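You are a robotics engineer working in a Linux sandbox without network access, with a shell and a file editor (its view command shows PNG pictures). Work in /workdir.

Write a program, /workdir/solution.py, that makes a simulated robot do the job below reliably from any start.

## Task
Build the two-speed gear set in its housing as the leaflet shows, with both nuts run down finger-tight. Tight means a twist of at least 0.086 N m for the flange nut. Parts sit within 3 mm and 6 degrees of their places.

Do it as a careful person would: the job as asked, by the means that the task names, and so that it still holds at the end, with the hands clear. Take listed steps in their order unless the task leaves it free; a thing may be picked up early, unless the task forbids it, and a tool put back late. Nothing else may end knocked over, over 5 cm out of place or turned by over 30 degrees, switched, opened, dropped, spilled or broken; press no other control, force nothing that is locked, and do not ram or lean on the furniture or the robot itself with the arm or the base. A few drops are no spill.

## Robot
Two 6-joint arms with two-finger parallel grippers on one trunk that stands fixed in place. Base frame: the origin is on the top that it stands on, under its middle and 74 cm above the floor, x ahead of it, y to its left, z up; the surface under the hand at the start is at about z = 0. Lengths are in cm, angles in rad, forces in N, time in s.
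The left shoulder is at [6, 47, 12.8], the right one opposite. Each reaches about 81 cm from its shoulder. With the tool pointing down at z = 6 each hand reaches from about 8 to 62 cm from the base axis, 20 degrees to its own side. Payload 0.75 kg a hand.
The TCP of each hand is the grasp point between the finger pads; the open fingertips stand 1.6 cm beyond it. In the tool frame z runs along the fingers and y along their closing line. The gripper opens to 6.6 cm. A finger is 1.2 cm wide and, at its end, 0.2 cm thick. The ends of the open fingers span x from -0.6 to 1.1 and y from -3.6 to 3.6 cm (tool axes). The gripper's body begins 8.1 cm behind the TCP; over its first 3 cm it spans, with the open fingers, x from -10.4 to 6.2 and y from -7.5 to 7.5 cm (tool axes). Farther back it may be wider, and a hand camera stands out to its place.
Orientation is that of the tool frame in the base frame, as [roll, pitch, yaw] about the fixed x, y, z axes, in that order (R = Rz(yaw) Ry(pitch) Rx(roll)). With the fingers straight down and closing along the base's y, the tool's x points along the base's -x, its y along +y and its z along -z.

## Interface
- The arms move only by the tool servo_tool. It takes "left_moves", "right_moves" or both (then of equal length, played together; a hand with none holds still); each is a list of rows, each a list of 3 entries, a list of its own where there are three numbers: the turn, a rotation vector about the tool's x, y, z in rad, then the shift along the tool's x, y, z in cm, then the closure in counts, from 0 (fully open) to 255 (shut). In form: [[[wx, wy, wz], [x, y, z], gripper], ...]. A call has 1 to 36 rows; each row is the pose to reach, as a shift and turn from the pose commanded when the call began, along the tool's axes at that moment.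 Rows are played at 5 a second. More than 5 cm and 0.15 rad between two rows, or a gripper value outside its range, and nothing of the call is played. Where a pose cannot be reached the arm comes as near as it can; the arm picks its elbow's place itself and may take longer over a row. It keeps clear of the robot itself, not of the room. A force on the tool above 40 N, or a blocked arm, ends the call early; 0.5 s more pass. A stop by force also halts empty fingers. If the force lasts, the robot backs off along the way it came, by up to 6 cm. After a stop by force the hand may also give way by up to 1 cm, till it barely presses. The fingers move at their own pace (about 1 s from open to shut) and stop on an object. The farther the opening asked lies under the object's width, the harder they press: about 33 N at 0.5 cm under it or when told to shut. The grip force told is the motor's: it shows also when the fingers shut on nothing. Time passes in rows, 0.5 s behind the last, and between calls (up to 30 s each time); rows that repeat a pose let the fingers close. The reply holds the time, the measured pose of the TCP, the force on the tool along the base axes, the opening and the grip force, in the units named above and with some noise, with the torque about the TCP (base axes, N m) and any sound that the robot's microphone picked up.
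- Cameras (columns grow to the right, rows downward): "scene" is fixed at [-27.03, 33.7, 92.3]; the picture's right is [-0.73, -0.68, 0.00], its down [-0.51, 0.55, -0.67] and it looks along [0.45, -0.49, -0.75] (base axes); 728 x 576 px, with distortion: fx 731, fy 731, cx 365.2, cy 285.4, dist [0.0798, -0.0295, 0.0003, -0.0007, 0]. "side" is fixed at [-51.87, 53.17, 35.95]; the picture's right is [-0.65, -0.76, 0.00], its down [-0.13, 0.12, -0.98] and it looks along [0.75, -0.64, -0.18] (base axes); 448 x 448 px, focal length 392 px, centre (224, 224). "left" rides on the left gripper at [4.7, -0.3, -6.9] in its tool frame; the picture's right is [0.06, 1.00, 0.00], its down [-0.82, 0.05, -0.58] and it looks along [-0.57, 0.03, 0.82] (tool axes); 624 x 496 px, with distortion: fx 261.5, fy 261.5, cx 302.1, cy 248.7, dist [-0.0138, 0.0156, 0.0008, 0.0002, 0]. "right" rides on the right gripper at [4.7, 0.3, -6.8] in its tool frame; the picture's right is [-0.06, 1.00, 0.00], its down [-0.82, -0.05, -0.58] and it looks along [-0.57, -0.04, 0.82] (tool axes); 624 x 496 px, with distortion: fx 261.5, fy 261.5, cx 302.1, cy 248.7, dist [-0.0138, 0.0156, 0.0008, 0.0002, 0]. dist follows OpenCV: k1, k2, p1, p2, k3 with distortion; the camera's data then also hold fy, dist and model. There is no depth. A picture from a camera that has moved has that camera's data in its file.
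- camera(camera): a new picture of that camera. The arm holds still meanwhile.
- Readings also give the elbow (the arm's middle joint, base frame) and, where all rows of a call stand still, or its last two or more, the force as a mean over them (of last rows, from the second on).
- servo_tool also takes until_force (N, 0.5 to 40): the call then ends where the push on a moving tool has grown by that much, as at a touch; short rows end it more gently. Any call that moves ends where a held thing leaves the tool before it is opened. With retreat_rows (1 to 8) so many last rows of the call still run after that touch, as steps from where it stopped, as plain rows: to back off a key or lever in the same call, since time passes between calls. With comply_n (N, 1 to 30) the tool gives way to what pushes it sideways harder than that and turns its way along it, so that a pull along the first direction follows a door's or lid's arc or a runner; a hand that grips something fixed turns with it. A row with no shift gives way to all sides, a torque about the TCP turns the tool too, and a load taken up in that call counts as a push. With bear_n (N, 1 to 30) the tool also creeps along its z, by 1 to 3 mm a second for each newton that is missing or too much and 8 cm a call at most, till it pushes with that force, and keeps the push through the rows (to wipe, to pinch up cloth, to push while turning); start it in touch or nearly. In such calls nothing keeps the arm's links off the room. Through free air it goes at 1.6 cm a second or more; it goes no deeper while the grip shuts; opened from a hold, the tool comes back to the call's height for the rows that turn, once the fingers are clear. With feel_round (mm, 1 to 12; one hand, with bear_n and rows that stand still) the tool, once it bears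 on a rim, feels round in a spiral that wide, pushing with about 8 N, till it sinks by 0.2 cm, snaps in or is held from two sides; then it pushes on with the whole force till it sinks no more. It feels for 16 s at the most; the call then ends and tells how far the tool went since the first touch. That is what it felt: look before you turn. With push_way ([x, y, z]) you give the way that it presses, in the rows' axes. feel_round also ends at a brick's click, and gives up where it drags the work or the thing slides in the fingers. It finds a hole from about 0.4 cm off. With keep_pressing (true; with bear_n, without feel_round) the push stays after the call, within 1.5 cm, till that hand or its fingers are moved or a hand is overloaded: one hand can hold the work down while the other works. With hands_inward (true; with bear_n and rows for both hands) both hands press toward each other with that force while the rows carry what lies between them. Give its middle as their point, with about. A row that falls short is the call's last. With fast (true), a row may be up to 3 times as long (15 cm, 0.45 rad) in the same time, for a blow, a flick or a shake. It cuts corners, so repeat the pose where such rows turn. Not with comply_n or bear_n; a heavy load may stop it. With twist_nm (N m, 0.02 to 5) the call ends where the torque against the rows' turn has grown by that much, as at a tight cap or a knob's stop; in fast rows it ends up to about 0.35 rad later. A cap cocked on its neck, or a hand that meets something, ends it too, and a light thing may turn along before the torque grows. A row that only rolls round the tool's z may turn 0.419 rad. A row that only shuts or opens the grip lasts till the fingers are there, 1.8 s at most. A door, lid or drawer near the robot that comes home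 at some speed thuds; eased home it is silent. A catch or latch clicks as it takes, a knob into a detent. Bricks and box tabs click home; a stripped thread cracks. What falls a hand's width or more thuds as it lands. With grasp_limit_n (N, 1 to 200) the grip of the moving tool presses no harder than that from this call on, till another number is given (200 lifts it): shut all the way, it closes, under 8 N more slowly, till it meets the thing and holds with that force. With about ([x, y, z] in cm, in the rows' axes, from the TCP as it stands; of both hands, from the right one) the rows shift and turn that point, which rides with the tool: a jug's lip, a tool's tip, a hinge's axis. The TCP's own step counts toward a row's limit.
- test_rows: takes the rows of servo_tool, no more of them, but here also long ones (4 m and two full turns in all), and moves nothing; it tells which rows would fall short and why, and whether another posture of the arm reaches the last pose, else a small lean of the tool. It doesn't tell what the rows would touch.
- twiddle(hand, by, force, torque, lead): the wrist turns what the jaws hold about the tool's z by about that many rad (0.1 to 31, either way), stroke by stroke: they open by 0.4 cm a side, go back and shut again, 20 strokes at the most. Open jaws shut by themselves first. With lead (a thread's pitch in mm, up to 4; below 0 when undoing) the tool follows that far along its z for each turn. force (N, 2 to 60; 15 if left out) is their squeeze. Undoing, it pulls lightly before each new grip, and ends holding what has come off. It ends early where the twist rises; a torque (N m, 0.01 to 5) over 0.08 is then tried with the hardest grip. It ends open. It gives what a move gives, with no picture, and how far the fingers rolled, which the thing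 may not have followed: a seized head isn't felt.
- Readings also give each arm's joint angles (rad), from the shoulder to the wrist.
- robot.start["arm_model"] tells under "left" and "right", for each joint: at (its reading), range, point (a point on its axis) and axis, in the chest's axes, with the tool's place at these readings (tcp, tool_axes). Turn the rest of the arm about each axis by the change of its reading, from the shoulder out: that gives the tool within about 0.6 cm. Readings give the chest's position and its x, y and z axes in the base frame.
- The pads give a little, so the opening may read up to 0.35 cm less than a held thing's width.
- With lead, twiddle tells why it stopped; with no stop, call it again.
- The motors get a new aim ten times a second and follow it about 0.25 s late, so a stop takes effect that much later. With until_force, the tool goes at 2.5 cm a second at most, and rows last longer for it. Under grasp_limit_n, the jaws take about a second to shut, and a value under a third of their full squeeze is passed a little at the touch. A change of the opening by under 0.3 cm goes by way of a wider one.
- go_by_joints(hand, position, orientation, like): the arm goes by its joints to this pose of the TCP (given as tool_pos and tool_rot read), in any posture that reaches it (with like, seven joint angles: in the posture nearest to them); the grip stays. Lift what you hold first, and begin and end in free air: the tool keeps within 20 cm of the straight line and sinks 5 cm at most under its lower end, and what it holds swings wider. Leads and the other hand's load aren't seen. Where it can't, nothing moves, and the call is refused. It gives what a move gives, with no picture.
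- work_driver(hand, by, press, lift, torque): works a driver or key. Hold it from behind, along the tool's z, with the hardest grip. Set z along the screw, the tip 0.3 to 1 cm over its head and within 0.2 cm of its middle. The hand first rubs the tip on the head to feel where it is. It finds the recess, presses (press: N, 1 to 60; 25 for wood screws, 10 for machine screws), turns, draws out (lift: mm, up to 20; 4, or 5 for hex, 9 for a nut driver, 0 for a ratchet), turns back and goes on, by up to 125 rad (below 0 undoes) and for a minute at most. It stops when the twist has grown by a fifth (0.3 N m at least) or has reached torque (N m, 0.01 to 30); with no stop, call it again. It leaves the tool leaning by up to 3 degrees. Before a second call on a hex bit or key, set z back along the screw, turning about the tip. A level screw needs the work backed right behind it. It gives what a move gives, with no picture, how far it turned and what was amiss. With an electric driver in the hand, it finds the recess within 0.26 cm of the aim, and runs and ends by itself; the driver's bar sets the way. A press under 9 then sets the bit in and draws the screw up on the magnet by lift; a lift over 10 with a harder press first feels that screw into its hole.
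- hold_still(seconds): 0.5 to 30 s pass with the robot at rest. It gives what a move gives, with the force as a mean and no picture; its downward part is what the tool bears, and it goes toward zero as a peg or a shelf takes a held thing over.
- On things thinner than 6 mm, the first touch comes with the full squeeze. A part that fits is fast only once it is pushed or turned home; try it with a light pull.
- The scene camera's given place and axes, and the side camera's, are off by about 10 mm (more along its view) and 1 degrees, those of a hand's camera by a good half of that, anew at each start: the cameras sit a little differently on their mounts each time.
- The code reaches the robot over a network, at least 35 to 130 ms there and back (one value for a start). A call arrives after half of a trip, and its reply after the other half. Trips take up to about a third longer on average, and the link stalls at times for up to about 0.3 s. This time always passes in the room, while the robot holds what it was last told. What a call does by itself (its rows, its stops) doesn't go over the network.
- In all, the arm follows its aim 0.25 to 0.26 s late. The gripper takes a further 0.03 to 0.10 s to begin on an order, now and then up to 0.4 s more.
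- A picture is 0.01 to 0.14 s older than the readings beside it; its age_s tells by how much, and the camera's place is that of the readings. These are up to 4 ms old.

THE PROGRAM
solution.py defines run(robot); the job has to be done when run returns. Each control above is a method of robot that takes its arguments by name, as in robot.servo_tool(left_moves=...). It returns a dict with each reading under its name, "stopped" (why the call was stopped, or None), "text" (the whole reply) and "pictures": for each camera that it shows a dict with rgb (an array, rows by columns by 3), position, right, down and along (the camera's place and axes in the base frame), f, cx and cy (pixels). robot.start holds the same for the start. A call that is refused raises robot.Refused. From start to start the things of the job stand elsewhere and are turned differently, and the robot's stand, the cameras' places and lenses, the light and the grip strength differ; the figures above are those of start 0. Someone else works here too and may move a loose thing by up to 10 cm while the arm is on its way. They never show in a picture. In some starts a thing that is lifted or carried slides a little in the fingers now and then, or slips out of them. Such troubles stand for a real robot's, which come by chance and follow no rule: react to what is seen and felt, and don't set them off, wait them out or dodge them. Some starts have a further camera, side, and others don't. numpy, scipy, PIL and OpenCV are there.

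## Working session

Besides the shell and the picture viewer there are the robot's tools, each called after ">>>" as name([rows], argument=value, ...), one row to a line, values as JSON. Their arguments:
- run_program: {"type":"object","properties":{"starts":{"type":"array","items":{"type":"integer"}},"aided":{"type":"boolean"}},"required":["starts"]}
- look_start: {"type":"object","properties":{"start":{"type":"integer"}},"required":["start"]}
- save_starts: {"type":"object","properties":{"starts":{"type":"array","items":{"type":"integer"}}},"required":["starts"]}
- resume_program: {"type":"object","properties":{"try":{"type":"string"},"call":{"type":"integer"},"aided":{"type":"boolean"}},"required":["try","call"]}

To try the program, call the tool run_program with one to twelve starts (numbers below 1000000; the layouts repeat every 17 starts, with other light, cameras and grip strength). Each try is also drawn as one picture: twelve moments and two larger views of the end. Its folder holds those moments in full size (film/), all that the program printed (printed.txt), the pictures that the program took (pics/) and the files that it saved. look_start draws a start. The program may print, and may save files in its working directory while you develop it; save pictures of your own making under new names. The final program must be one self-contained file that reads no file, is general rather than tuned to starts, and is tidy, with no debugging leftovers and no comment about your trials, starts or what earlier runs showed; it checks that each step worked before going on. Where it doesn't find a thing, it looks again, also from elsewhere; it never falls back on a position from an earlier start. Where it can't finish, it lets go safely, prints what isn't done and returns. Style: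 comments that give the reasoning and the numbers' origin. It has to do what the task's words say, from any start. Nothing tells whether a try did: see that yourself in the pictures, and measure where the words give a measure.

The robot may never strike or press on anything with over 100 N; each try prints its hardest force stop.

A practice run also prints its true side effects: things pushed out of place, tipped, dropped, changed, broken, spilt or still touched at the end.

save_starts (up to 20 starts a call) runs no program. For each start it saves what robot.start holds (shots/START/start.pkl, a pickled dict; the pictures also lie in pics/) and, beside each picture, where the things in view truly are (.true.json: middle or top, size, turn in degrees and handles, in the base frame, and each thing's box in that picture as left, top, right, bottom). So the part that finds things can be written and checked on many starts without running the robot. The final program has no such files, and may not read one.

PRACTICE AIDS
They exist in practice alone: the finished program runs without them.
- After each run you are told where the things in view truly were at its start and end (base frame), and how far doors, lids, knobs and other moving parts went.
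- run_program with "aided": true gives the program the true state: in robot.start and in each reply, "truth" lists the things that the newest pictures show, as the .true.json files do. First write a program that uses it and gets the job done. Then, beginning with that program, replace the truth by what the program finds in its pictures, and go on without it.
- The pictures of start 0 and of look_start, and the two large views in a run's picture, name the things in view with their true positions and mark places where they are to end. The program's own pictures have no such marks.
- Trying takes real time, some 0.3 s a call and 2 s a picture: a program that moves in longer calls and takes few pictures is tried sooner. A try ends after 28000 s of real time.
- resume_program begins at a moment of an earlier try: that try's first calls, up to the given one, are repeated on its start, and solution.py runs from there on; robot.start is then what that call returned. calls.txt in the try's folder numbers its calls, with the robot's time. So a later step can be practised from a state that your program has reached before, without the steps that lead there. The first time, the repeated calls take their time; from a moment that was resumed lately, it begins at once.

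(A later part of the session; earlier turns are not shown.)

>>> run_program(starts=[69,70,71,78,73,75], aided=true)

```text
start 69: the program ran to its end; ended at 1049 s after 403 calls; force stops 0; side effects: none; picture: runs/034_start69/film.png
truly, at the start (base frame, cm): ball bearing middle [26.2, 33.5, 0.5], turned -130.0 degrees; ball bearing middle [35.1, 45.0, 0.5], turned 134.0 degrees; ball bearing middle [41.6, 28.2, 0.5], turned -51.0 degrees; ball bearing middle [6.3, 31.0, 0.5], turned 90.0 degrees; input shaft middle [36.0, 32.5, 5.0], turned -25.0 degrees; output shaft middle [36.0, 27.5, 5.0], turned -12.0 degrees; small drive gear middle [17.1, 27.2, 0.7], turned -16.0 degrees; large driven gear middle [15.7, -10.1, 0.7], turned -92.0 degrees; large drive gear middle [20.5, -29.0, 0.7], turned 56.0 degrees; small driven gear middle [35.7, 12.4, 0.7], turned -69.0 degrees; spacer sleeve middle [30.3, -23.6, 1.0], turned 48.0 degrees; grooved shift collar middle [36.9, -27.2, 1.0], turned -109.0 degrees; shift fork middle [44.0, -35.0, 1.2], turned 81.0 degrees; shift rail middle [36.0, 22.5, 3.8], turned 92.0 degrees; bearing plate middle [36.3, -6.8, 0.5], turned -103.0 degrees; flange nut middle [42.6, 15.9, 0.5], turned -120.0 degrees
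truly, at the end (base frame, cm): ball bearing middle [26.0, 2.9, 2.4], turned 169.0 degrees; ball bearing middle [26.0, 7.1, 2.4], turned -155.0 degrees; ball bearing middle [41.6, 28.2, 0.5], turned -51.0 degrees; ball bearing middle [6.3, 31.0, 0.5], turned 90.0 degrees; input shaft middle [26.0, 7.0, 6.1], turned 89.0 degrees; output shaft middle [26.0, 2.9, 6.1], turned 162.0 degrees; small drive gear middle [26.0, 7.1, 4.2], turned -30.0 degrees; large driven gear middle [26.0, 2.9, 4.2], turned -79.0 degrees; large drive gear middle [20.5, -29.0, 0.7], turned 56.0 degrees; small driven gear middle [35.7, 12.4, 0.7], turned -69.0 degrees; spacer sleeve middle [26.0, 7.1, 5.9], turned -1.0 degrees; grooved shift collar middle [25.9, 2.9, 5.9], turned -37.0 degrees; shift fork middle [24.2, 1.2, 6.7], turned -135.0 degrees; shift rail middle [35.8, 25.3, 2.2], turned 4.0 degrees; bearing plate middle [36.3, -6.8, 0.5], turned -103.0 degrees; flange nut middle [42.6, 15.9, 0.5], turned -120.0 degrees
Stopped: not found: shift rail. Not fitted: shift rail, large drive gear, small driven gear, bearing plate, ball bearing, ball bearing, flange nut, flange nut.
calls 403 sim 1048.9 real 1474 cpu 509

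start 70: the program ran to its end; ended at 2536 s after 1085 calls; force stops 0; side effects: none; picture: runs/034_start70/film.png
truly, at the start (base frame, cm): ball bearing middle [26.3, 11.6, 0.5], turned -144.0 degrees; ball bearing middle [10.0, 9.4, 0.5], turned -179.0 degrees; ball bearing middle [18.8, 17.1, 0.5], turned -72.0 degrees; ball bearing middle [8.6, 18.0, 0.5], turned 25.0 degrees; input shaft middle [36.0, 17.5, 5.0], turned -25.0 degrees; output shaft middle [36.0, 12.5, 5.0], turned -12.0 degrees; small drive gear middle [41.8, 0.1, 0.7], turned -90.0 degrees; large driven gear middle [29.6, -37.8, 0.7], turned -175.0 degrees; large drive gear middle [13.0, -16.2, 0.7], turned 32.0 degrees; small driven gear middle [25.6, 25.8, 0.7], turned 34.0 degrees; spacer sleeve middle [37.7, -13.2, 1.0], turned 169.0 degrees; grooved shift collar middle [7.5, -30.9, 1.0], turned 95.0 degrees; shift fork middle [28.2, -45.1, 1.2], turned -4.0 degrees; shift rail middle [36.0, 7.5, 3.8], turned 92.0 degrees; bearing plate middle [40.3, -31.4, 0.5], turned -88.0 degrees; flange nut middle [15.3, 3.0, 0.5], turned -70.0 degrees
truly, at the end (base frame, cm): ball bearing middle [26.0, -12.1, 2.4], turned -177.0 degrees; ball bearing middle [26.0, -12.1, 9.5], turned -120.0 degrees; ball bearing middle [26.0, -8.0, 9.5], turned -86.0 degrees; ball bearing middle [26.0, -8.0, 2.4], turned 174.0 degrees; input shaft middle [26.0, -8.0, 6.1], turned -180.0 degrees; output shaft middle [26.0, -12.1, 6.1], turned -41.0 degrees; small drive gear middle [26.0, -8.0, 4.2], turned -60.0 degrees; large driven gear middle [26.0, -12.1, 4.2], turned 180.0 degrees; large drive gear middle [26.0, -7.9, 7.6], turned 60.0 degrees; small driven gear middle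 [26.0, -12.1, 7.6], turned 27.0 degrees; grooved shift collar middle [26.0, -12.1, 5.9], turned 98.0 degrees; shift fork middle [24.2, -13.9, 6.7], turned -135.0 degrees; shift rail middle [22.6, -15.5, 6.8], turned 106.0 degrees; bearing plate middle [24.9, -10.0, 9.0], turned -90.0 degrees; flange nut middle [22.4, 15.7, 0.9], turned 84.0 degrees; flange nut middle [35.8, -2.8, 0.5], turned -77.0 degrees
Stopped: no hand can bring the flange nut to its place. Not fitted: flange nut, flange nut.
calls 1085 sim 2535.9 real 2948 cpu 1020

start 71: the program ran to its end; ended at 1170 s after 437 calls; force stops 0; side effects: none; picture: runs/034_start71/film.png
truly, at the start (base frame, cm): ball bearing middle [30.1, 36.6, 0.5], turned -79.0 degrees; ball bearing middle [28.6, 25.6, 0.5], turned 47.0 degrees; ball bearing middle [40.5, 41.9, 0.5], turned 123.0 degrees; ball bearing middle [5.0, 27.2, 0.5], turned 72.0 degrees; input shaft middle [36.0, 32.5, 5.0], turned -25.0 degrees; output shaft middle [36.0, 27.5, 5.0], turned -12.0 degrees; small drive gear middle [43.8, 17.0, 0.7], turned 161.0 degrees; large driven gear middle [11.7, -7.4, 0.7], turned -37.0 degrees; large drive gear middle [25.9, -18.1, 0.7], turned -180.0 degrees; small driven gear middle [14.9, 16.9, 0.7], turned -127.0 degrees; spacer sleeve middle [38.1, -15.0, 1.0], turned 44.0 degrees; grooved shift collar middle [33.0, -13.9, 1.0], turned -1.0 degrees; shift fork middle [17.6, -26.4, 1.2], turned -4.0 degrees; shift rail middle [36.0, 22.5, 3.8], turned 92.0 degrees; bearing plate middle [49.3, -27.0, 0.5], turned 5.0 degrees; flange nut middle [15.0, 11.0, 0.5], turned -53.0 degrees
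truly, at the end (base frame, cm): ball bearing middle [30.1, 36.6, 0.5], turned -79.0 degrees; ball bearing middle [28.6, 25.5, 0.5], turned 47.0 degrees; ball bearing middle [26.0, 2.9, 2.4], turned -11.0 degrees; ball bearing middle [26.0, 7.1, 2.4], turned -122.0 degrees; input shaft middle [26.0, 7.0, 6.1], turned 135.0 degrees; output shaft middle [26.0, 3.0, 6.1], turned -39.0 degrees; small drive gear middle [26.0, 7.0, 4.2], turned 76.0 degrees; large driven gear middle [26.0, 2.9, 4.2], turned -70.0 degrees; large drive gear middle [25.9, -18.1, 0.7], turned -180.0 degrees; small driven gear middle [14.9, 16.9, 0.7], turned -127.0 degrees; spacer sleeve middle [26.0, 7.0, 5.9], turned 52.0 degrees; grooved shift collar middle [26.0, 3.0, 5.9], turned 13.0 degrees; shift fork middle [24.3, 1.3, 6.7], turned -134.0 degrees; shift rail middle [35.9, 22.8, 2.2], turned 77.0 degrees; bearing plate middle [49.3, -27.0, 0.5], turned 5.0 degrees; flange nut middle [15.0, 11.0, 0.5], turned -53.0 degrees
Stopped: not found: shift rail. Not fitted: shift rail, large drive gear, small driven gear, bearing plate, ball bearing, ball bearing, flange nut, flange nut.
calls 437 sim 1170.2 real 1584 cpu 571

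start 78: the program ran to its end; ended at 1251 s after 713 calls; force stops 0; side effects: none; picture: runs/034_start78/film.png
truly, at the start (base frame, cm): ball bearing middle [45.9, 34.3, 0.5], turned 166.0 degrees; ball bearing middle [46.2, 18.4, 0.5], turned -14.0 degrees; ball bearing middle [14.5, 23.0, 0.5], turned 92.0 degrees; ball bearing middle [13.6, 12.8, 0.5], turned -59.0 degrees; input shaft middle [41.0, 27.5, 5.0], turned -25.0 degrees; output shaft middle [41.0, 22.5, 5.0], turned -12.0 degrees; small drive gear middle [46.2, 9.5, 0.7], turned 36.0 degrees; large driven gear middle [33.4, -34.6, 0.7], turned -42.0 degrees; large drive gear middle [29.3, -19.5, 0.7], turned -86.0 degrees; small driven gear middle [28.6, 30.0, 0.7], turned 121.0 degrees; spacer sleeve middle [19.4, -33.8, 1.0], turned 2.0 degrees; grooved shift collar middle [14.4, -17.4, 1.0], turned 83.0 degrees; shift fork middle [52.6, -23.3, 1.2], turned 86.0 degrees; shift rail middle [41.0, 17.5, 3.8], turned 92.0 degrees; bearing plate middle [42.2, -19.0, 0.5], turned 74.0 degrees; flange nut middle [41.5, 0.1, 0.5], turned 112.0 degrees
truly, at the end (base frame, cm): ball bearing middle [31.0, 2.1, 9.5], turned 61.0 degrees; ball bearing middle [31.0, -2.1, 9.5], turned -90.0 degrees; ball bearing middle [31.0, 2.1, 2.4], turned -116.0 degrees; ball bearing middle [31.0, -2.1, 2.4], turned -89.0 degrees; input shaft middle [31.0, 2.1, 6.1], turned -46.0 degrees; output shaft middle [31.0, -2.0, 6.1], turned -80.0 degrees; small drive gear middle [31.0, 2.1, 4.2], turned 13.0 degrees; large driven gear middle [31.0, -2.0, 4.2], turned -9.0 degrees; large drive gear middle [31.0, 2.1, 7.6], turned -46.0 degrees; small driven gear middle [31.0, -2.0, 7.6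], turned 70.0 degrees; spacer sleeve middle [31.0, 2.1, 5.9], turned 100.0 degrees; grooved shift collar middle [31.0, -2.0, 5.9], turned 89.0 degrees; shift fork middle [29.2, -3.8, 6.7], turned -135.0 degrees; shift rail middle [27.6, -5.5, 6.8], turned -135.0 degrees; bearing plate middle [29.9, 0.0, 9.0], turned -90.0 degrees; flange nut middle [31.0, 7.8, 10.0], turned -14.0 degrees
calls 713 sim 1250.7 real 1309 cpu 236

start 73: the program ran to its end; ended at 810 s after 225 calls; force stops 0; side effects: none; picture: runs/034_start73/film.png
truly, at the start (base frame, cm): ball bearing middle [17.1, 8.7, 0.5], turned -171.0 degrees; ball bearing middle [13.1, 26.2, 0.5], turned 141.0 degrees; ball bearing middle [14.1, 16.4, 0.5], turned 95.0 degrees; ball bearing middle [42.3, 7.3, 0.5], turned -108.0 degrees; input shaft middle [41.0, 27.5, 5.0], turned -25.0 degrees; output shaft middle [41.0, 22.5, 5.0], turned -12.0 degrees; small drive gear middle [35.0, 33.7, 0.7], turned 50.0 degrees; large driven gear middle [12.8, -6.6, 0.7], turned 169.0 degrees; large drive gear middle [31.2, -18.7, 0.7], turned -22.0 degrees; small driven gear middle [44.4, -2.9, 0.7], turned -111.0 degrees; spacer sleeve middle [39.0, -0.8, 1.0], turned -157.0 degrees; grooved shift collar middle [29.4, -29.0, 1.0], turned 88.0 degrees; shift fork middle [20.5, -35.1, 1.2], turned 36.0 degrees; shift rail middle [41.0, 17.5, 3.8], turned 92.0 degrees; bearing plate middle [54.6, -24.9, 0.5], turned 121.0 degrees; flange nut middle [44.8, -10.1, 0.5], turned -4.0 degrees
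truly, at the end (base frame, cm): ball bearing middle [31.0, 2.0, 2.4], turned -172.0 degrees; ball bearing middle [31.0, -2.1, 2.4], turned 111.0 degrees; ball bearing middle [14.1, 16.4, 0.5], turned 95.0 degrees; ball bearing middle [42.3, 7.3, 0.5], turned -108.0 degrees; input shaft middle [31.0, 2.0, 6.1], turned 60.0 degrees; output shaft middle [56.1, 27.8, 0.8], turned 176.0 degrees; small drive gear middle [35.0, 33.7, 0.7], turned 50.0 degrees; large driven gear middle [12.8, -6.6, 0.7], turned 169.0 degrees; large drive gear middle [31.2, -18.7, 0.7], turned -22.0 degrees; small driven gear middle [44.4, -2.9, 0.7], turned -111.0 degrees; spacer sleeve middle [39.0, -0.8, 1.0], turned -157.0 degrees; grooved shift collar middle [29.4, -29.0, 1.0], turned 88.0 degrees; shift fork middle [20.5, -35.1, 1.2], turned 36.0 degrees; shift rail middle [41.0, 17.5, 3.8], turned 92.0 degrees; bearing plate middle [54.6, -24.9, 0.5], turned 121.0 degrees; flange nut middle [44.8, -10.1, 0.5], turned -4.0 degrees
Stopped: not found: output shaft. Not fitted: output shaft, small drive gear, large driven gear, spacer sleeve, shift collar, shift fork, shift rail, large drive gear, small driven gear, bearing plate, ball bearing, ball bearing, flange nut, flange nut.
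calls 225 sim 809.6 real 1297 cpu 489

start 75: the program ran to its end; ended at 1930 s after 812 calls; force stops 0; side effects: none; picture: runs/034_start75/film.png
truly, at the start (base frame, cm): ball bearing middle [26.0, 15.0, 0.5], turned -74.0 degrees; ball bearing middle [44.8, 18.5, 0.5], turned -147.0 degrees; ball bearing middle [31.3, 27.6, 0.5], turned -101.0 degrees; ball bearing middle [38.6, 31.7, 0.5], turned -153.0 degrees; input shaft middle [36.0, 22.5, 5.0], turned -25.0 degrees; output shaft middle [36.0, 17.5, 5.0], turned -12.0 degrees; small drive gear middle [10.8, 4.3, 0.7], turned -115.0 degrees; large driven gear middle [27.2, -32.3, 0.7], turned 53.0 degrees; large drive gear middle [43.0, -16.1, 0.7], turned 17.0 degrees; small driven gear middle [39.1, -6.8, 0.7], turned 132.0 degrees; spacer sleeve middle [36.4, -17.5, 1.0], turned 159.0 degrees; grooved shift collar middle [11.1, -22.5, 1.0], turned -130.0 degrees; shift fork middle [9.3, -8.7, 1.2], turned 105.0 degrees; shift rail middle [36.0, 12.5, 3.8], turned 92.0 degrees; bearing plate middle [38.8, -33.5, 0.5], turned 101.0 degrees; flange nut middle [29.6, 21.0, 0.5], turned 71.0 degrees
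truly, at the end (base frame, cm): ball bearing middle [26.0, -7.1, 9.5], turned -142.0 degrees; ball bearing middle [26.0, -2.9, 9.5], turned 140.0 degrees; ball bearing middle [26.0, -7.1, 2.4], turned -128.0 degrees; ball bearing middle [26.0, -2.9, 2.4], turned -17.0 degrees; input shaft middle [26.0, -2.9, 6.1], turned -150.0 degrees; output shaft middle [26.0, -7.1, 6.1], turned -76.0 degrees; small drive gear middle [26.1, -3.0, 4.2], turned -90.0 degrees; large driven gear middle [26.1, -7.1, 4.2], turned 120.0 degrees; large drive gear middle [26.1, -3.0, 7.6], turned 31.0 degrees; small driven gear middle [26.0, -7.1, 7.6], turned -166.0 degrees; spacer sleeve middle [26.1, -2.9, 5.9], turned 22.0 degrees; grooved shift collar middle [26.0, -7.1, 5.9], turned -119.0 degrees; shift fork middle [24.3, -8.9, 6.7], turned -135.0 degrees; shift rail middle [22.6, -10.5, 6.8], turned 73.0 degrees; bearing plate middle [24.9, -5.0, 9.0], turned -90.0 degrees; flange nut middle [26.0, 2.8, 10.0], turned 153.0 degrees
calls 812 sim 1930.5 real 2444 cpu 766
```

```bash
cd /workdir; ./sm 034 | grep -v "^#\([0-9]\|1[0-6]\)@[^!<]*$" | sed -E 's/^(#[0-9]+@[0-9]+),[^<]*<[0-9]+ DROP/\1 DROP/; s/ z[0-9.]+//g; s/ +/ /g' | cut -c1-600
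```

```text
== 034_start69

#2@83 DROP input shaft [35.97 32.3 7.58]> input_shaft/L c0.3 p0.00 h-75 e.17 <98 GONE > y0.66 C0.66 input_shaft/L c5.0 p1.05 h15 e.70 e.70. H.84(6,-2,-1|-21,-75,7) H.84(6,-2,-1|-21,-74,7) H.79 b2.03 H.84 S.89(0.4,-0.8,0.5|-7,6)
#3@118 DROP output shaft [36.9 27.48 4.6 ]> output_shaft/L c0.3 p0.00 h-90 e.16 <132 GONE > y0.34 C0.53 output_shaft/L c4.9 p0.92 h15 e.49 e.51. s0.74 H.78 H.70 H.67(2,-0,-2|-2,-18,0) b2.01 H.76 S.85(-0.2,-0.5,0.4|4,-3)
#6@198 DROP spacer sleeve [ 30.55 -22.87 3.26]> y0.87 C0.80 <215 RELAY 5.253 4.849 1.08 right [ 22. -20.] 0.0 0.92> e.80 e.75. b0.04 spacer_sleeve/R c1.1 p0.15 h90 e.86 e.93. H.89 H.84 b7.44 W6.72 H.84 H.81 S.94(0.7,0.1,1.9|15,14)
#7@246 DROP shift collar [ 36.67 -27.58 6.82]> shift_collar/R c0.4 p0.00 h75 e.77 e.82.. H.89(2,-0,-1|-8,-66,0) H.88 H.94(-2,0,2|2,65,0) H.89 H.72(-0,0,0|16,37,0) H.72(3,0,-2|11,-41,-0) S.77(0.4,-0.6,0.4|36,14)
#8@281,543s shift_fork/R c0.5 p0.00 h135 e.91 e.91.. <290 >> servo_tool ['heard: thud']> <292 DROP shift fork [ 44.08 -32.61 9.51]> shift_fork/R c0.5 p0.00 h135 e.93 e.93. H.89(0,1,-2|52,-8,100) H.88(0,1,-3|57,-3,98) H.88 H.88 S.84(-0.0,-1.1,-0.6|-1,-19)
#9@310 DROP shift rail [36.25 22.01 4.6 ]> shift_rail/L c0.3 p0.00 h-45 e.28 <325 GONE > y0.29 C0.10 y0.34 C0.22 y0.11 y0.31 C0.24 y0.19 y0.17 y0.20 y0.11 y0.15 y0.23 y0.18 y0.15 y0.19 y0.11 y0.16 y0.14 y0.14 y0.19 y0.38 C0.24 y0.15 y0.08 y0.14 y0.14 y0.11 y0.20 y0.27 C0.06 y0.33 C0.10 y0.17 !!401 not found: shift rail; <401 GIVEUP not found: shift rail>
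== 034_start70

#2@107 DROP input shaft [36.64 17.32 6.58]> input_shaft/L c1.0 p0.15 h-75 e.15 <123 GONE > y0.32 C0.51 input_shaft/L c5.3 p0.92 h-0 e.88 e.83. H.70 H.66(-1,-0,-1|-3,3,-73) H.70 H.70 b2.01 H.74 S.78(0.1,-0.4,-0.1|-10,11)
#3@145 DROP output shaft [37.31 13.55 3.58]> output_shaft/L c1.9 p0.30 h-75 e.23 <158 GONE > y0.53 C0.32 y0.34 C0.28 y0.23 y0.16 y0.21 y0.16 y0.18 y0.19 y0.24 y0.16 y0.14 output_shaft/L c1.9 p0.30 h-75 e.60 e.58. H.77(1,-2,-1|-10,-1,0) H.81 b2.95 W2.26 H.85 S.83(-0.5,-0.1,1.6|1,-7)
#6@251 DROP spacer sleeve [ 37.84 -12.84 4.61]> y0.82 C0.78 <266 RELAY 106.89 0.684 5.256 right [ 38. -16.] 1.571 1.571> e.66 e.70. <277 RELAY 5.256 5.026 0.704 right [ 14. -24.] 0.0 0.92> e.71 e.71. b0.11 spacer_sleeve/R c0.7 p0.00 h90 e.87 e.85. H.74 H.74 H.86 S.92(0.0,0.4,1.8|18,13)
#7@308 DROP shift collar [ 7.08 -30.53 9.19]> shift_collar/R c0.8 p0.00 h75 e.82 e.78.. !!329 the shift collar is not in the fingers; shift_collar/R c0.8 p0.00 h75 e.76 <335 >> servo_tool ["right hand out of reach, approached as far as the arm can: row 7 (row 7: the arm would meet the robot's body; short b> !!335 the hand was stopped on its way down to the shift collar; shift_collar/R c0.9 p0.15 h90 e.80 e.68. H.81 H.79 b4.92 H.73 S.67(0.3,-0.2,0.3|-3,18)
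#8@356 DROP shift fork [ 30.55 -44.88 9.06]> y0.57 C0.60 <372 RELAY 4.694 4.464 0.48 right [ 30. -32.] 0.0 0.78> e.79 e.87. b0.02 shift_fork/R c0.7 p0.00 h-30 e.85 e.90. H.88 H.87 H.82 S.70(-0.6,0.1,-0.6|19,-7)
#9@397 DROP shift rail [36.06 7.91 7.89]> shift_rail/R c1.5 p0.30 h45 e.79 e.72. b3.03 H.83(-1,-0,2|-26,22,0) H.82(0,1,-0|39,-26,-0) H.89 H.99(-1,-3,-0|-40,23,-0) H.99(-2,-3,-0|-55,32,-1) S.71(0.4,-0.1,0.3|20,-6)
#12@467 DROP bearing plate [ 41.6 -31.27 4.02]> bearing_plate/R c0.3 p0.00 h90 e.91 e.70. <491 SLIP> !!491 the bearing plate is not in the fingers; bearing_plate/R c0.8 p0.00 h-90 e.87 e.64. H.66 H.65(2,-0,1|15,12,3) H.67 H.67 b8.54 H.62 H.61 S.67(-0.4,-0.0,0.9|8,7)
#15@556,1218s flange_nut/R c0.8 p0.00 h60 e.78 e.85. <565 >> servo_tool ['heard: thud']> <567 DROP flange nut [15.33 3.54 9.76]> y0.85 C0.84 <572 RELAY 127.941 4.7 77.8 left [22. 24.] 1.78 2.5> e.85 e.58.. <583 >> servo_tool ['left hand out of reach, approached as far as the arm can: row 4 (row 4: joint 6 at its end (1 is at the shoulder); sh> !!583 the left arm was stopped on its way; <587 RELAY 128.265 3.601 77.8 left [22. 24.] 1.78 2.5> e.88 e.59.. b0.56 <598 RELAY 111.486 0.826 77.8 left [22. 28.] 1.78 1.571> e.63 e.66. b0.66 <608 RELAY 111.289 0.836 77.8 left [22. 28.] 1.78 1.571> e.66 e.
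== 034_start71

#2@97 DROP input shaft [35.4 32.76 4.19]> input_shaft/L c0.3 p0.00 h-75 e.29 <112 GONE > y0.75 C0.75 <116 RELAY 7.921 1.47 4.728 left [14. 32.] 1.63 1.571> e.84 e.89.. b0.75 input_shaft/L c4.7 p0.92 h15 e.85 e.86. H.78 H.84 b2.03 H.86 S.83(-0.1,-0.8,0.4|-3,4)
#3@144 DROP output shaft [36.2 28.4 6.55]> output_shaft/L c0.3 p0.00 h-90 e.11 <158 GONE > y0.29 C0.55 output_shaft/L c6.2 p1.05 h15 e.53 e.57.. H.72 H.74 H.78 b2.06 H.79 S.85(-0.3,-0.1,0.4|10,-5)
#6@226,480s spacer_sleeve/R c1.2 p0.15 h90 e.95 e.91. <234 >> servo_tool ['heard: thud']> <236 DROP spacer sleeve [ 37.96 -14.96 9.02]> y0.83 C0.83 <241 RELAY 5.483 4.976 0.667 right [38. 4.] 0.0 0.92> e.73 e.75. b-0.05 spacer_sleeve/L c0.7 p0.00 h-75 e.89 e.88. H.73 H.75 H.85 S.86(0.1,-0.7,0.8|-23,9)
#7@273 DROP shift collar [ 32.63 -13.81 6.13]> shift_collar/R c0.5 p0.00 h75 e.90 e.79. H.88 H.87 b8.41 W7.73 H.89 b6.29 W5.73 H.82 H.69 H.68 S.80(0.0,0.1,-0.2|-23,-6)
#8@311 DROP shift fork [ 20.15 -27.1 2.6 ]> shift_fork/R c0.6 p0.00 h-45 e.90 e.94. H.92 H.93 H.93 S.88(-0.8,0.2,0.0|15,-19)
#9@339 DROP shift rail [35.59 22.55 3.28]> shift_rail/L c0.3 p0.00 h-45 e.42 <354 GONE > y0.47 C0.07 y0.27 C0.02 y0.25 y0.36 C0.06 y0.27 C0.10 y0.47 C0.02 y0.13 y0.28 C0.00 y0.07 y0.19 y0.22 y0.28 C0.15 y0.18 y0.15 y0.09 y0.15 y0.23 y0.06 y0.12 y0.28 C0.05 y0.18 y0.21 y0.12 y0.13 y0.11 y0.09 y0.10 y0.11 !!435 not found: shift rail; <435 GIVEUP not found: shift rail>
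== 034_start73

#2@96 DROP input shaft [42.18 28.44 4.32]> input_shaft/L c0.3 p0.00 h-75 e.18 <111 GONE > y0.14 y0.21 y0.06 y0.52 C0.64 input_shaft/L c5.1 p1.05 h15 e.84 e.71. H.76(-0,-1,-3|-5,-8,58) H.77 b2.00 H.78 S.82(0.5,-0.5,0.2|-2,5)
#3@138 DROP output shaft [41.16 22. 7.9 ]> output_shaft/L c0.7 p0.00 h-90 e.15 <151 GONE > y0.18 y0.23 y0.15 y0.22 y0.12 y0.22 y0.17 y0.21 y0.10 y0.15 y0.29 C0.24 y0.15 y0.25 y0.18 y0.27 C0.04 y0.07 y0.16 y0.23 y0.10 y0.17 y0.20 y0.11 y0.30 C0.14 y0.00 y0.18 y0.22 y0.03 y0.19 !!223 not found: output shaft; <223 GIVEUP not found: output shaft>
== 034_start75

#2@84 DROP input shaft [36.38 22.56 7.74]> input_shaft/L c0.3 p0.00 h-89 e.22 <100 GONE > y0.09 y0.18 y0.04 y0.11 y0.14 y0.05 y0.73 C0.73 input_shaft/L c4.7 p0.92 h16 e.88 e.82. H.82 H.79 H.81 S.83(-0.5,-0.5,0.3|-1,2)
#3@132 DROP output shaft [36.7 18.87 10.74]> output_shaft/L c0.8 p0.15 h-74 e.12 <145 GONE > y0.51 C0.35 y0.28 C0.30 y0.22 y0.27 C0.37 y0.21 y0.18 y0.23 y0.12 output_shaft/L c6.7 p1.05 h1 e.63 e.70. H.72 H.79(3,-1,-1|-13,-38,-0) H.73(3,-1,-1|-19,-77,-1) H.78 S.94(0.2,-0.3,0.6|12,-13)
#4@183 DROP small drive gear [10.95 4.59 6.75]> small_drive_gear/L c0.9 p0.00 h-89 e.83 e.85. H.80 H.87 H.77 S.79(-0.0,-0.4,1.0|-4,5)
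#6@241 DROP spacer sleeve [ 36.83 -16.99 4.18]> y0.87 C0.83 <256 RELAY 5.382 4.98 0.682 right [ 30. -28.] 0.0 0.92> e.75 e.84. b-0.04 spacer_sleeve/R c0.7 p0.00 h106 e.86 e.76. H.86 H.78 H.92 S.87(0.2,0.9,1.0|12,15)
#7@288 DROP shift collar [ 11.67 -22.31 7.92]> shift_collar/R c0.4 p0.00 h76 e.85 e.82. H.89 H.88 H.77 S.84(1.2,0.1,0.6|-12,-1) S.76(0.5,0.1,-0.4|-23,1)
#8@324 DROP shift fork [ 8.8 -5.94 7.07]> y0.32 C0.87 <340 RELAY 107.34 0.947 4.518 right [ 14. -28.] 1.571 1.571> e.81 e.90.. <352 RELAY 5.981 4.472 0.474 right [ 22. -28.] 0.0 0.78> e.86 <354 RELAY 5.77 4.804 0.474 right [ 22. -28.] 0.0 0.92> e.83 e.87.. shift_fork/R c0.6 p0.00 h136 e.93 e.92. H.92 H.90 H.88 S.90(-0.5,-0.2,0.3|-19,-15)
#9@380 DROP shift rail [36.46 13.07 6.69]> shift_rail/L c1.3 p0.30 h-44 e.24 <394 GONE > y0.42 C0.09 y0.12 y0.19 y0.44 C0.40 y0.36 C0.36 <412 RELAY 7.895 1.275 4.456 left [22. 16.] 1.571 1.571> e.62 e.47.. shift_rail/L c4.5 p0.92 h-29 e.46 e.51. !!430 the shift rail is not in the fingers; S.00(-0.5,-0.2,0.3|-19,-15) S.84(-0.5,-0.5,-0.3|-20,-7) y0.32 C0.30 y0.57 C0.10 y0.35 C0.14 y0.36 C0.36 y0.35 C0.33 y0.32 C0.14 y0.33 C0.37 y0.32 C0.01 shift_rail/L c4.9 p1.05 h-29 e.51 e.50.. H.90 H.93 b7.88 W7.20 H.87 b3.41 H.94 S.62(-0.1,-0.5,-0.2|1,1)
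#11@513,1456s small_driven_gear/R c0.8 p0.00 h75 e.79 e.84. <521 >> servo_tool ['heard: thud']> <523 DROP small driven gear [39.18 -6.19 9.18]> small_driven_gear/R c0.8 p0.00 h75 e.78 e.81. H.82 H.77 b6.96 H.87 S.79(-0.8,-0.2,0.9|-14,-18)
#12@545 DROP bearing plate [ 38.13 -33.93 7.37]> bearing_plate/R c0.4 p0.00 h91 e.90 e.76.. H.67 H.68 H.67 H.67 b8.58 H.70 H.70 S.72(0.7,0.2,0.5|-9,-1)
#13@576 DROP ball bearing [44.86 19.26 6.69]> ball_bearing/L c0.5 p0.00 h-59 e.87 e.88. H.96 H.99 b9.17 s0.72 H.90 S.84(-0.1,0.1,0.2|18,13)
#14@610,1598s ball_bearing/L c1.0 p0.15 h-74 e.82 ball_bearing/L c1.0 p0.15 h-74 e.82 e.94. !!618 the ball bearing is not in the fingers; ball_bearing/L c1.0 p0.15 h-74 e.89 e.95. H.92 H.90 b9.14 H.89 S.93(0.7,0.4,0.1|5,5)
#15@642 DROP flange nut [28.77 22.14 3.73]> flange_nut/L c0.7 p0.00 h-59 e.87 e.98. H.80 H.84 b10.48 t1.5/0.33 S.87(0.1,0.1,0.4|4,-6)
#16@725,1782s flange_nut/R c1.0 p0.00 h61 e.79 e.92. <734 >> servo_tool ['heard: thud']> <736 DROP flange nut [ 15.34 -12.8 9.9 ]> flange_nut/R c1.0 p0.00 h61 e.80 e.87.. H.87 H.87 b10.45 s0.74 t1.4/0.25 S.89(-0.2,-0.0,-0.5|-7,18)
#17@810,1926s
== 034_start78

#1@107,194s ball_bearing/L c0.4 p0.00 h-105 e.85 e.13 !!111 the ball bearing is not between the fingers; ball_bearing/L c0.4 p0.00 h-105 e.88 ball_bearing/L c0.4 p0.00 h-105 e.89 e.87. H.88(-1,2,-2|21,4,-0) H.93 H.92 S.97(0.5,0.2,-0.4|4,6)
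#2@132 DROP input shaft [40.71 27.33 5.59]> input_shaft/L c0.3 p0.00 h-75 e.14 <148 GONE > y0.68 C0.65 <152 RELAY 8.161 3.829 4.734 left [34. 20.] 1.63 1.571> e.78 e.71. b0.57 input_shaft/L c4.8 p0.92 h15 e.87 e.82.... H.66 H.67(-1,-0,-1|-0,-35,195) H.65 H.61(-6,0,2|3,146,40) b1.99 H.67 H.67 S.74(-0.4,0.3,-0.4|-14,14)
#3@185 DROP output shaft [41.04 22.43 5.71]> output_shaft/L c0.7 p0.00 h-90 e.75 e.58. H.82(2,-1,0|-12,-28,-0) H.82(2,-1,0|-12,-28,-0) H.77 b2.78 W2.26 H.82 S.76(0.1,-0.3,0.7|-1,-4)
#5@236 DROP large driven gear [ 32.56 -33.99 8.23]> large_driven_gear/R c0.4 p0.00 h71 e.82 e.88. H.86 H.85 b6.58 W5.96 H.88 b4.67 W4.05 H.92 H.94 S.94(-0.3,-0.4,0.2|-5,7)
#6@276 DROP spacer sleeve [ 19.11 -33.31 4.87]> spacer_sleeve/R c0.9 p0.00 h105 e.74 e.86.. H.83 H.89 b4.91 H.94 S.88(-0.6,0.1,0.2|-15,-14)
#7@311 DROP shift collar [ 14.69 -17.27 6.42]> shift_collar/R c0.4 p0.00 h75 e.83 e.80. H.89 H.90 b10.01 W9.56 H.90 b4.91 H.83(0,1,-1|31,-8,0) H.87(1,1,-2|-10,0,0) S.71(-0.9,-0.1,-0.2|-37,23)
#8@348,613s shift_fork/R c1.6 p0.15 h45 e.79 e.73.. <357 >> servo_tool ['heard: thud']> <359 DROP shift fork [ 52.23 -20.66 9.58]> shift_fork/R c2.9 p0.30 h165 e.79 e.82. H.86 H.83 H.80 S.83(-0.8,-1.1,-1.0|-15,-11)
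#9@378 DROP shift rail [40.44 17.88 4.83]> shift_rail/L c0.7 p0.15 h-45 e.23 <392 GONE > y0.73 C0.75 shift_rail/L c5.2 p1.05 h-30 e.68 e.51.... b2.64 s0.74 H.92(-3,-1,1|-7,32,0) H.89(0,-0,-0|39,-128,-0) s0.56 H.85 b5.39 W4.74 H.91 b3.51 H.82 s0.73 S.82(-0.0,-0.4,-1.0|-8,15)
#12@463 DROP bearing plate [ 41.49 -19.11 5.19]> bearing_plate/R c0.6 p0.00 h90 e.84 e.74. H.69 H.69 H.68 H.71 H.70 H.70 S.79(0.1,0.3,0.1|2,4)
#15@536,952s <536 RELAY 103.599 1.485 0.726 left [22. 20.] 0.0 0.15> e.88 e.84. flange_nut/L c0.7 p0.00 h-60 e.74 e.81. <554 >> servo_tool ['heard: thud']> <556 DROP flange nut [22.07 19.74 8.92]> flange_nut/L c0.7 p0.00 h-60 e.76 e.77. H.79 H.90 b10.47 t1.4/0.24 S.85(0.0,-0.0,0.4|19,-12)
#16@628 DROP flange nut [ 53.16 -32.78 4.83]> flange_nut/R c0.7 p0.00 h60 e.90 e.86. s0.69 H.98 H.98 b10.53 s0.60 s0.61 s0.69 s0.67 s0.66 s0.64 s0.68 t1.4/0.31 S.91(-0.3,-0.1,-0.3|-15,4)
#17@711,1246s
```

```bash
cd /workdir && ls && wc -l src/*.py && cat build.py && cat src/a_geom.py src/b_shape.py
```

```text
build.py
dev
lg
mont.py
pics
runs
shots
sm
solution.py
src
src_025
src_026
src_029
src_031
src_032
start0
t.py
t2.py
v
x.py
   99 src/a_geom.py
  137 src/b_shape.py
  271 src/c_parts.py
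  234 src/d_view.py
  287 src/e_arm.py
  429 src/f_bench.py
  541 src/g_job.py
 1998 total
import sys,glob,re
src=''.join(open(f).read() for f in sorted(glob.glob('/workdir/src/*.py')))
if 'final' in sys.argv:
    src=''.join(l for l in src.splitlines(True) if not re.match(r'\s*(dbg|save)\(',l))
    src=src.rstrip()+'\n'
else:
    src+='\n'+open('/workdir/dev/hook.py').read()+''.join(open(f).read() for f in sys.argv[1:])
compile(src,'solution.py','exec'); open('/workdir/solution.py','w').write(src)
import itertools
from collections import namedtuple

import cv2
import numpy as np
from scipy.optimize import least_squares
from scipy.spatial.transform import Rotation

# ---------------------------------------------------------------------------
# Poses: 4 x 4 matrices (or stacks of them), in cm and rad
# ---------------------------------------------------------------------------

norm, inv, PI = np.linalg.norm, np.linalg.inv, np.pi
X, Y, Z = range(3)
UP = np.array([0.0, 0.0, 1.0])


class Trouble(Exception):
    """A step did not work out; the message says what was seen."""


def shift(x=0.0, y=0.0, z=0.0):
    m = np.eye(4)
    m[:3, 3] = x, y, z
    return m


def about(axis, angle):
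    i, j = (axis + 1) % 3, (axis + 2) % 3
    m = np.zeros(np.shape(angle) + (4, 4)) + np.eye(4)
    m[..., i, i] = m[..., j, j] = np.cos(angle)
    m[..., j, i], m[..., i, j] = np.sin(angle), -np.sin(angle)
    return m


def turn(vector):
    m = np.eye(4)
    m[:3, :3] = cv2.Rodrigues(np.array(vector, float))[0]
    return m


def step(six):
    """The move [shift, rotation vector] as a pose."""
    return shift(*six[:3]) @ turn(six[3:])


def between(a, b):
    """The move, in a's axes, that takes pose a to pose b."""
    m = inv(a) @ b
    turns = Rotation.from_matrix(m[..., :3, :3].reshape(-1, 3, 3)).as_rotvec()
    return np.concatenate([m[..., :3, 3], turns.reshape(m.shape[:-2] + (3,))], -1)


def restate(pose):
    """The matrix that rewrites a small move of the outer frame in the axes of pose."""
    back = pose[:3, :3].T
    return np.block([[back, back @ np.cross(np.eye(3), pose[:3, 3]).T], [np.zeros((3, 3)), back]])


def carry(pose, points):
    turned = np.asarray(points, float) @ np.swapaxes(pose[..., :3, :3], -1, -2)
    return turned + (pose[:3, 3] if pose.ndim == 2 else pose[..., None, :3, 3])


def yaw_of(pose):
    return np.arctan2(pose[1, 0] - pose[0, 1], pose[0, 0] + pose[1, 1])


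def tilt_of(pose):
    return np.arccos(np.clip(pose[2, 2], -1, 1))


def on_table(pose):
    return shift(*pose[:2, 3]) @ about(Z, yaw_of(pose))


def level(pose, height):
    return shift(z=height - pose[2, 3]) @ pose


def apart(a, b):
    """Distance between two poses as seen from above."""
    return norm(a[:2, 3] - b[:2, 3])


def wrap(angle, period=2 * PI):
    return (angle + period / 2) % period - period / 2


def unit(v):
    return v / np.maximum(norm(v, axis=-1, keepdims=True), 1e-9)


def doubt(side, height, tilt, yaw, pivot=0.0):
    """Covariance of a pose from standard deviations; it tilts about the height pivot."""
    to_foot = restate(shift(z=-pivot))
    return to_foot @ np.diag(np.square([side, side, height, tilt, tilt, yaw])) @ to_foot.T


# ---------------------------------------------------------------------------
# Shapes: every part is a stack of flat outlines drawn out along its z
# ---------------------------------------------------------------------------

def circle(radius, x=0.0, y=0.0, corners=48):
    a = (np.arange(corners) + 0.5) * 2 * PI / corners
    return np.c_[x + radius * np.cos(a), y + radius * np.sin(a)]


def hexagon(flats, x=0.0, y=0.0):
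    """A flat faces along x."""
    return circle(flats / np.sqrt(3), x, y, 6)


def box(x0, x1, y0, y1, radius=0.01):
    a = np.linspace(0, PI / 2, 7)
    middles = [(x1 - radius, y1 - radius), (x0 + radius, y1 - radius),
               (x0 + radius, y0 + radius), (x1 - radius, y0 + radius)]
    return np.vstack([m + radius * np.c_[np.cos(a + k * PI / 2), np.sin(a + k * PI / 2)]
                      for k, m in enumerate(middles)])


def along(outline, count):
    """Evenly spread points of a closed outline, and its directions there."""
    sides = np.roll(outline, -1, 0) - outline
    ends = np.r_[0, np.cumsum(norm(sides, axis=1))]
    at = (np.arange(count) + 0.5) * ends[-1] / count
    i = np.searchsorted(ends, at) - 1
    return outline[i] + unit(sides[i]) * (at - ends[i])[:, None], unit(sides[i])


class Slab:
    """An outline with holes, between two heights."""
    CELL = 0.025

    def __init__(self, outline, z0, z1, holes=()):
        self.corners = np.vstack([np.insert(outline, 2, z, 1) for z in (z0, z1)])
        self.low, self.high = np.r_[outline.min(0), z0], np.r_[outline.max(0), z1]
        size = (self.high - self.low)[:2]
        self.filled = np.zeros((size[::-1] / self.CELL).astype(int) + 2, np.uint8)
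        for line, value in [(outline, 1)] + [(hole, 0) for hole in holes]:
            cells = np.rint((line - self.low[:2]) / self.CELL).astype(np.int32)
            cv2.fillPoly(self.filled, [cells], value)
        rows, columns = np.nonzero(cv2.erode(self.filled, np.ones((7, 7), np.uint8), borderValue=0))
        heights = np.random.default_rng(0).uniform(z0, z1, len(rows))
        self.inside = np.c_[self.low[:2] + self.CELL * np.c_[columns, rows], heights][::len(rows) // 30]
        # As an obstacle it is a box, its corners rounded to give the area of its hull.
        hull = cv2.contourArea(cv2.convexHull(outline.astype(np.float32)))
        self.corner = min(np.sqrt(max(size.prod() - hull, 0) / (4 - PI)), size.min() / 2)

    def blocks(self, points, eye):
        ray = eye - points
        ray[ray == 0] = 1e-9
        a, b = (self.low - points) / ray, (self.high - points) / ray
        # The first millimetre of a ray is left out, or edges would hide themselves.
        enter = np.maximum(np.minimum(a, b).max(1), 0.1 / norm(ray, axis=1))
        leave = np.minimum(np.maximum(a, b).min(1), 1)
        hit = enter < leave
        if hit.any():
            t = np.linspace(enter[hit], leave[hit], 12)[..., None]
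            cells = np.rint((points[hit] + t * ray[hit] - self.low) / self.CELL).astype(int)
            hit[hit] = self.filled[cells[..., 1], cells[..., 0]].any(0)
        return hit

    def distance(self, points):
        """Everything under the slab counts as solid too."""
        out = np.maximum(self.low - points, points - self.high)[..., :2] + self.corner
        side = norm(np.maximum(out, 0), axis=-1) + np.minimum(out.max(-1), 0) - self.corner
        return np.maximum(side, points[..., 2] - self.high[2])


# Which half of a level edge shows well. Those of the underside show from below only.
NEAR, FAR, ROUND, UNDER = 1, -1, 0, 2


class Shape:
    """Slabs, and those edges of them that show in a picture. The origin is at the foot.

    face: the height at which most edges lie; fold: how often it repeats in a turn (0: round).
    """

    def __init__(self, face=0.0, fold=1):
        self.face, self.fold = face, fold
        self.slabs, self.walls = [], []
        self.points, self.ways, self.sides = np.zeros((0, 3)), np.zeros((0, 3)), np.zeros(0)
        self.corners = np.zeros((0, 3))
        self.radius = self.height = 0.0

    def slab(self, outline, z0, z1, *holes):
        self.slabs.append(Slab(outline, z0, z1, holes))
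        self.corners = np.vstack([self.corners, self.slabs[-1].corners])
        self.radius = max(self.radius, norm(outline, axis=1).max())
        self.height = max(self.height, z1)

    def edge(self, points, ways, side=ROUND):
        self.points = np.vstack([self.points, points])
        self.ways = np.vstack([self.ways, np.broadcast_to(ways, points.shape)])
        self.sides = np.r_[self.sides, np.full(len(points), side)]

    def line(self, a, b, count):
        self.edge(np.linspace(a, b, count + 4)[2:-2], unit(np.subtract(b, a)))

    def rim(self, outline, z, count, side=ROUND, keep=None):
        """A level edge with the material on its left; side tells which half shows well."""
        points, ways = along(outline, count)
        kept = keep(*points.T) if keep else slice(None)
        self.edge(np.insert(points[kept], 2, z, 1), np.insert(ways[kept], 2, 0, 1), side)

    def wall(self, outline, z0, z1, count):
        """A convex upright wall: its two outermost lines depend on the viewer."""
        self.walls.append((outline, np.linspace(z0, z1, count + 2)[1:-1]))

    def edges(self, eye):
        """Points and directions of the edges that show from eye."""
        outs = np.cross(self.ways, UP)
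        facing = np.where(self.sides == UNDER, eye[2] < self.points[:, 2],
                          ((eye - self.points) * outs).sum(1) * self.sides >= 0)
        points, ways, outs = [self.points[facing]], [self.ways[facing]], [outs[facing]]
        for outline, heights in self.walls:
            rays = (outline - eye[:2]) @ [1, 1j]
            bearing = np.angle(rays * rays.mean().conjugate())
            for i in (bearing.argmin(), bearing.argmax()) if np.ptp(bearing) < 2 else ():
                repeat = np.ones((len(heights), 1))
                points.append(np.c_[repeat * outline[i], heights])
                ways.append(repeat * UP)
                outs.append(repeat * np.r_[unit(outline[i] - outline.mean(0)), 0])
        points, ways = np.vstack(points), np.vstack(ways)
        shown = ~self.hides(points + 0.05 * np.vstack(outs), eye)
        return points[shown], ways[shown]

    def hides(self, points, eye):
        hidden = np.zeros(len(points), bool)
        for slab in self.slabs:
            hidden |= slab.blocks(points, eye)
        return hidden
```

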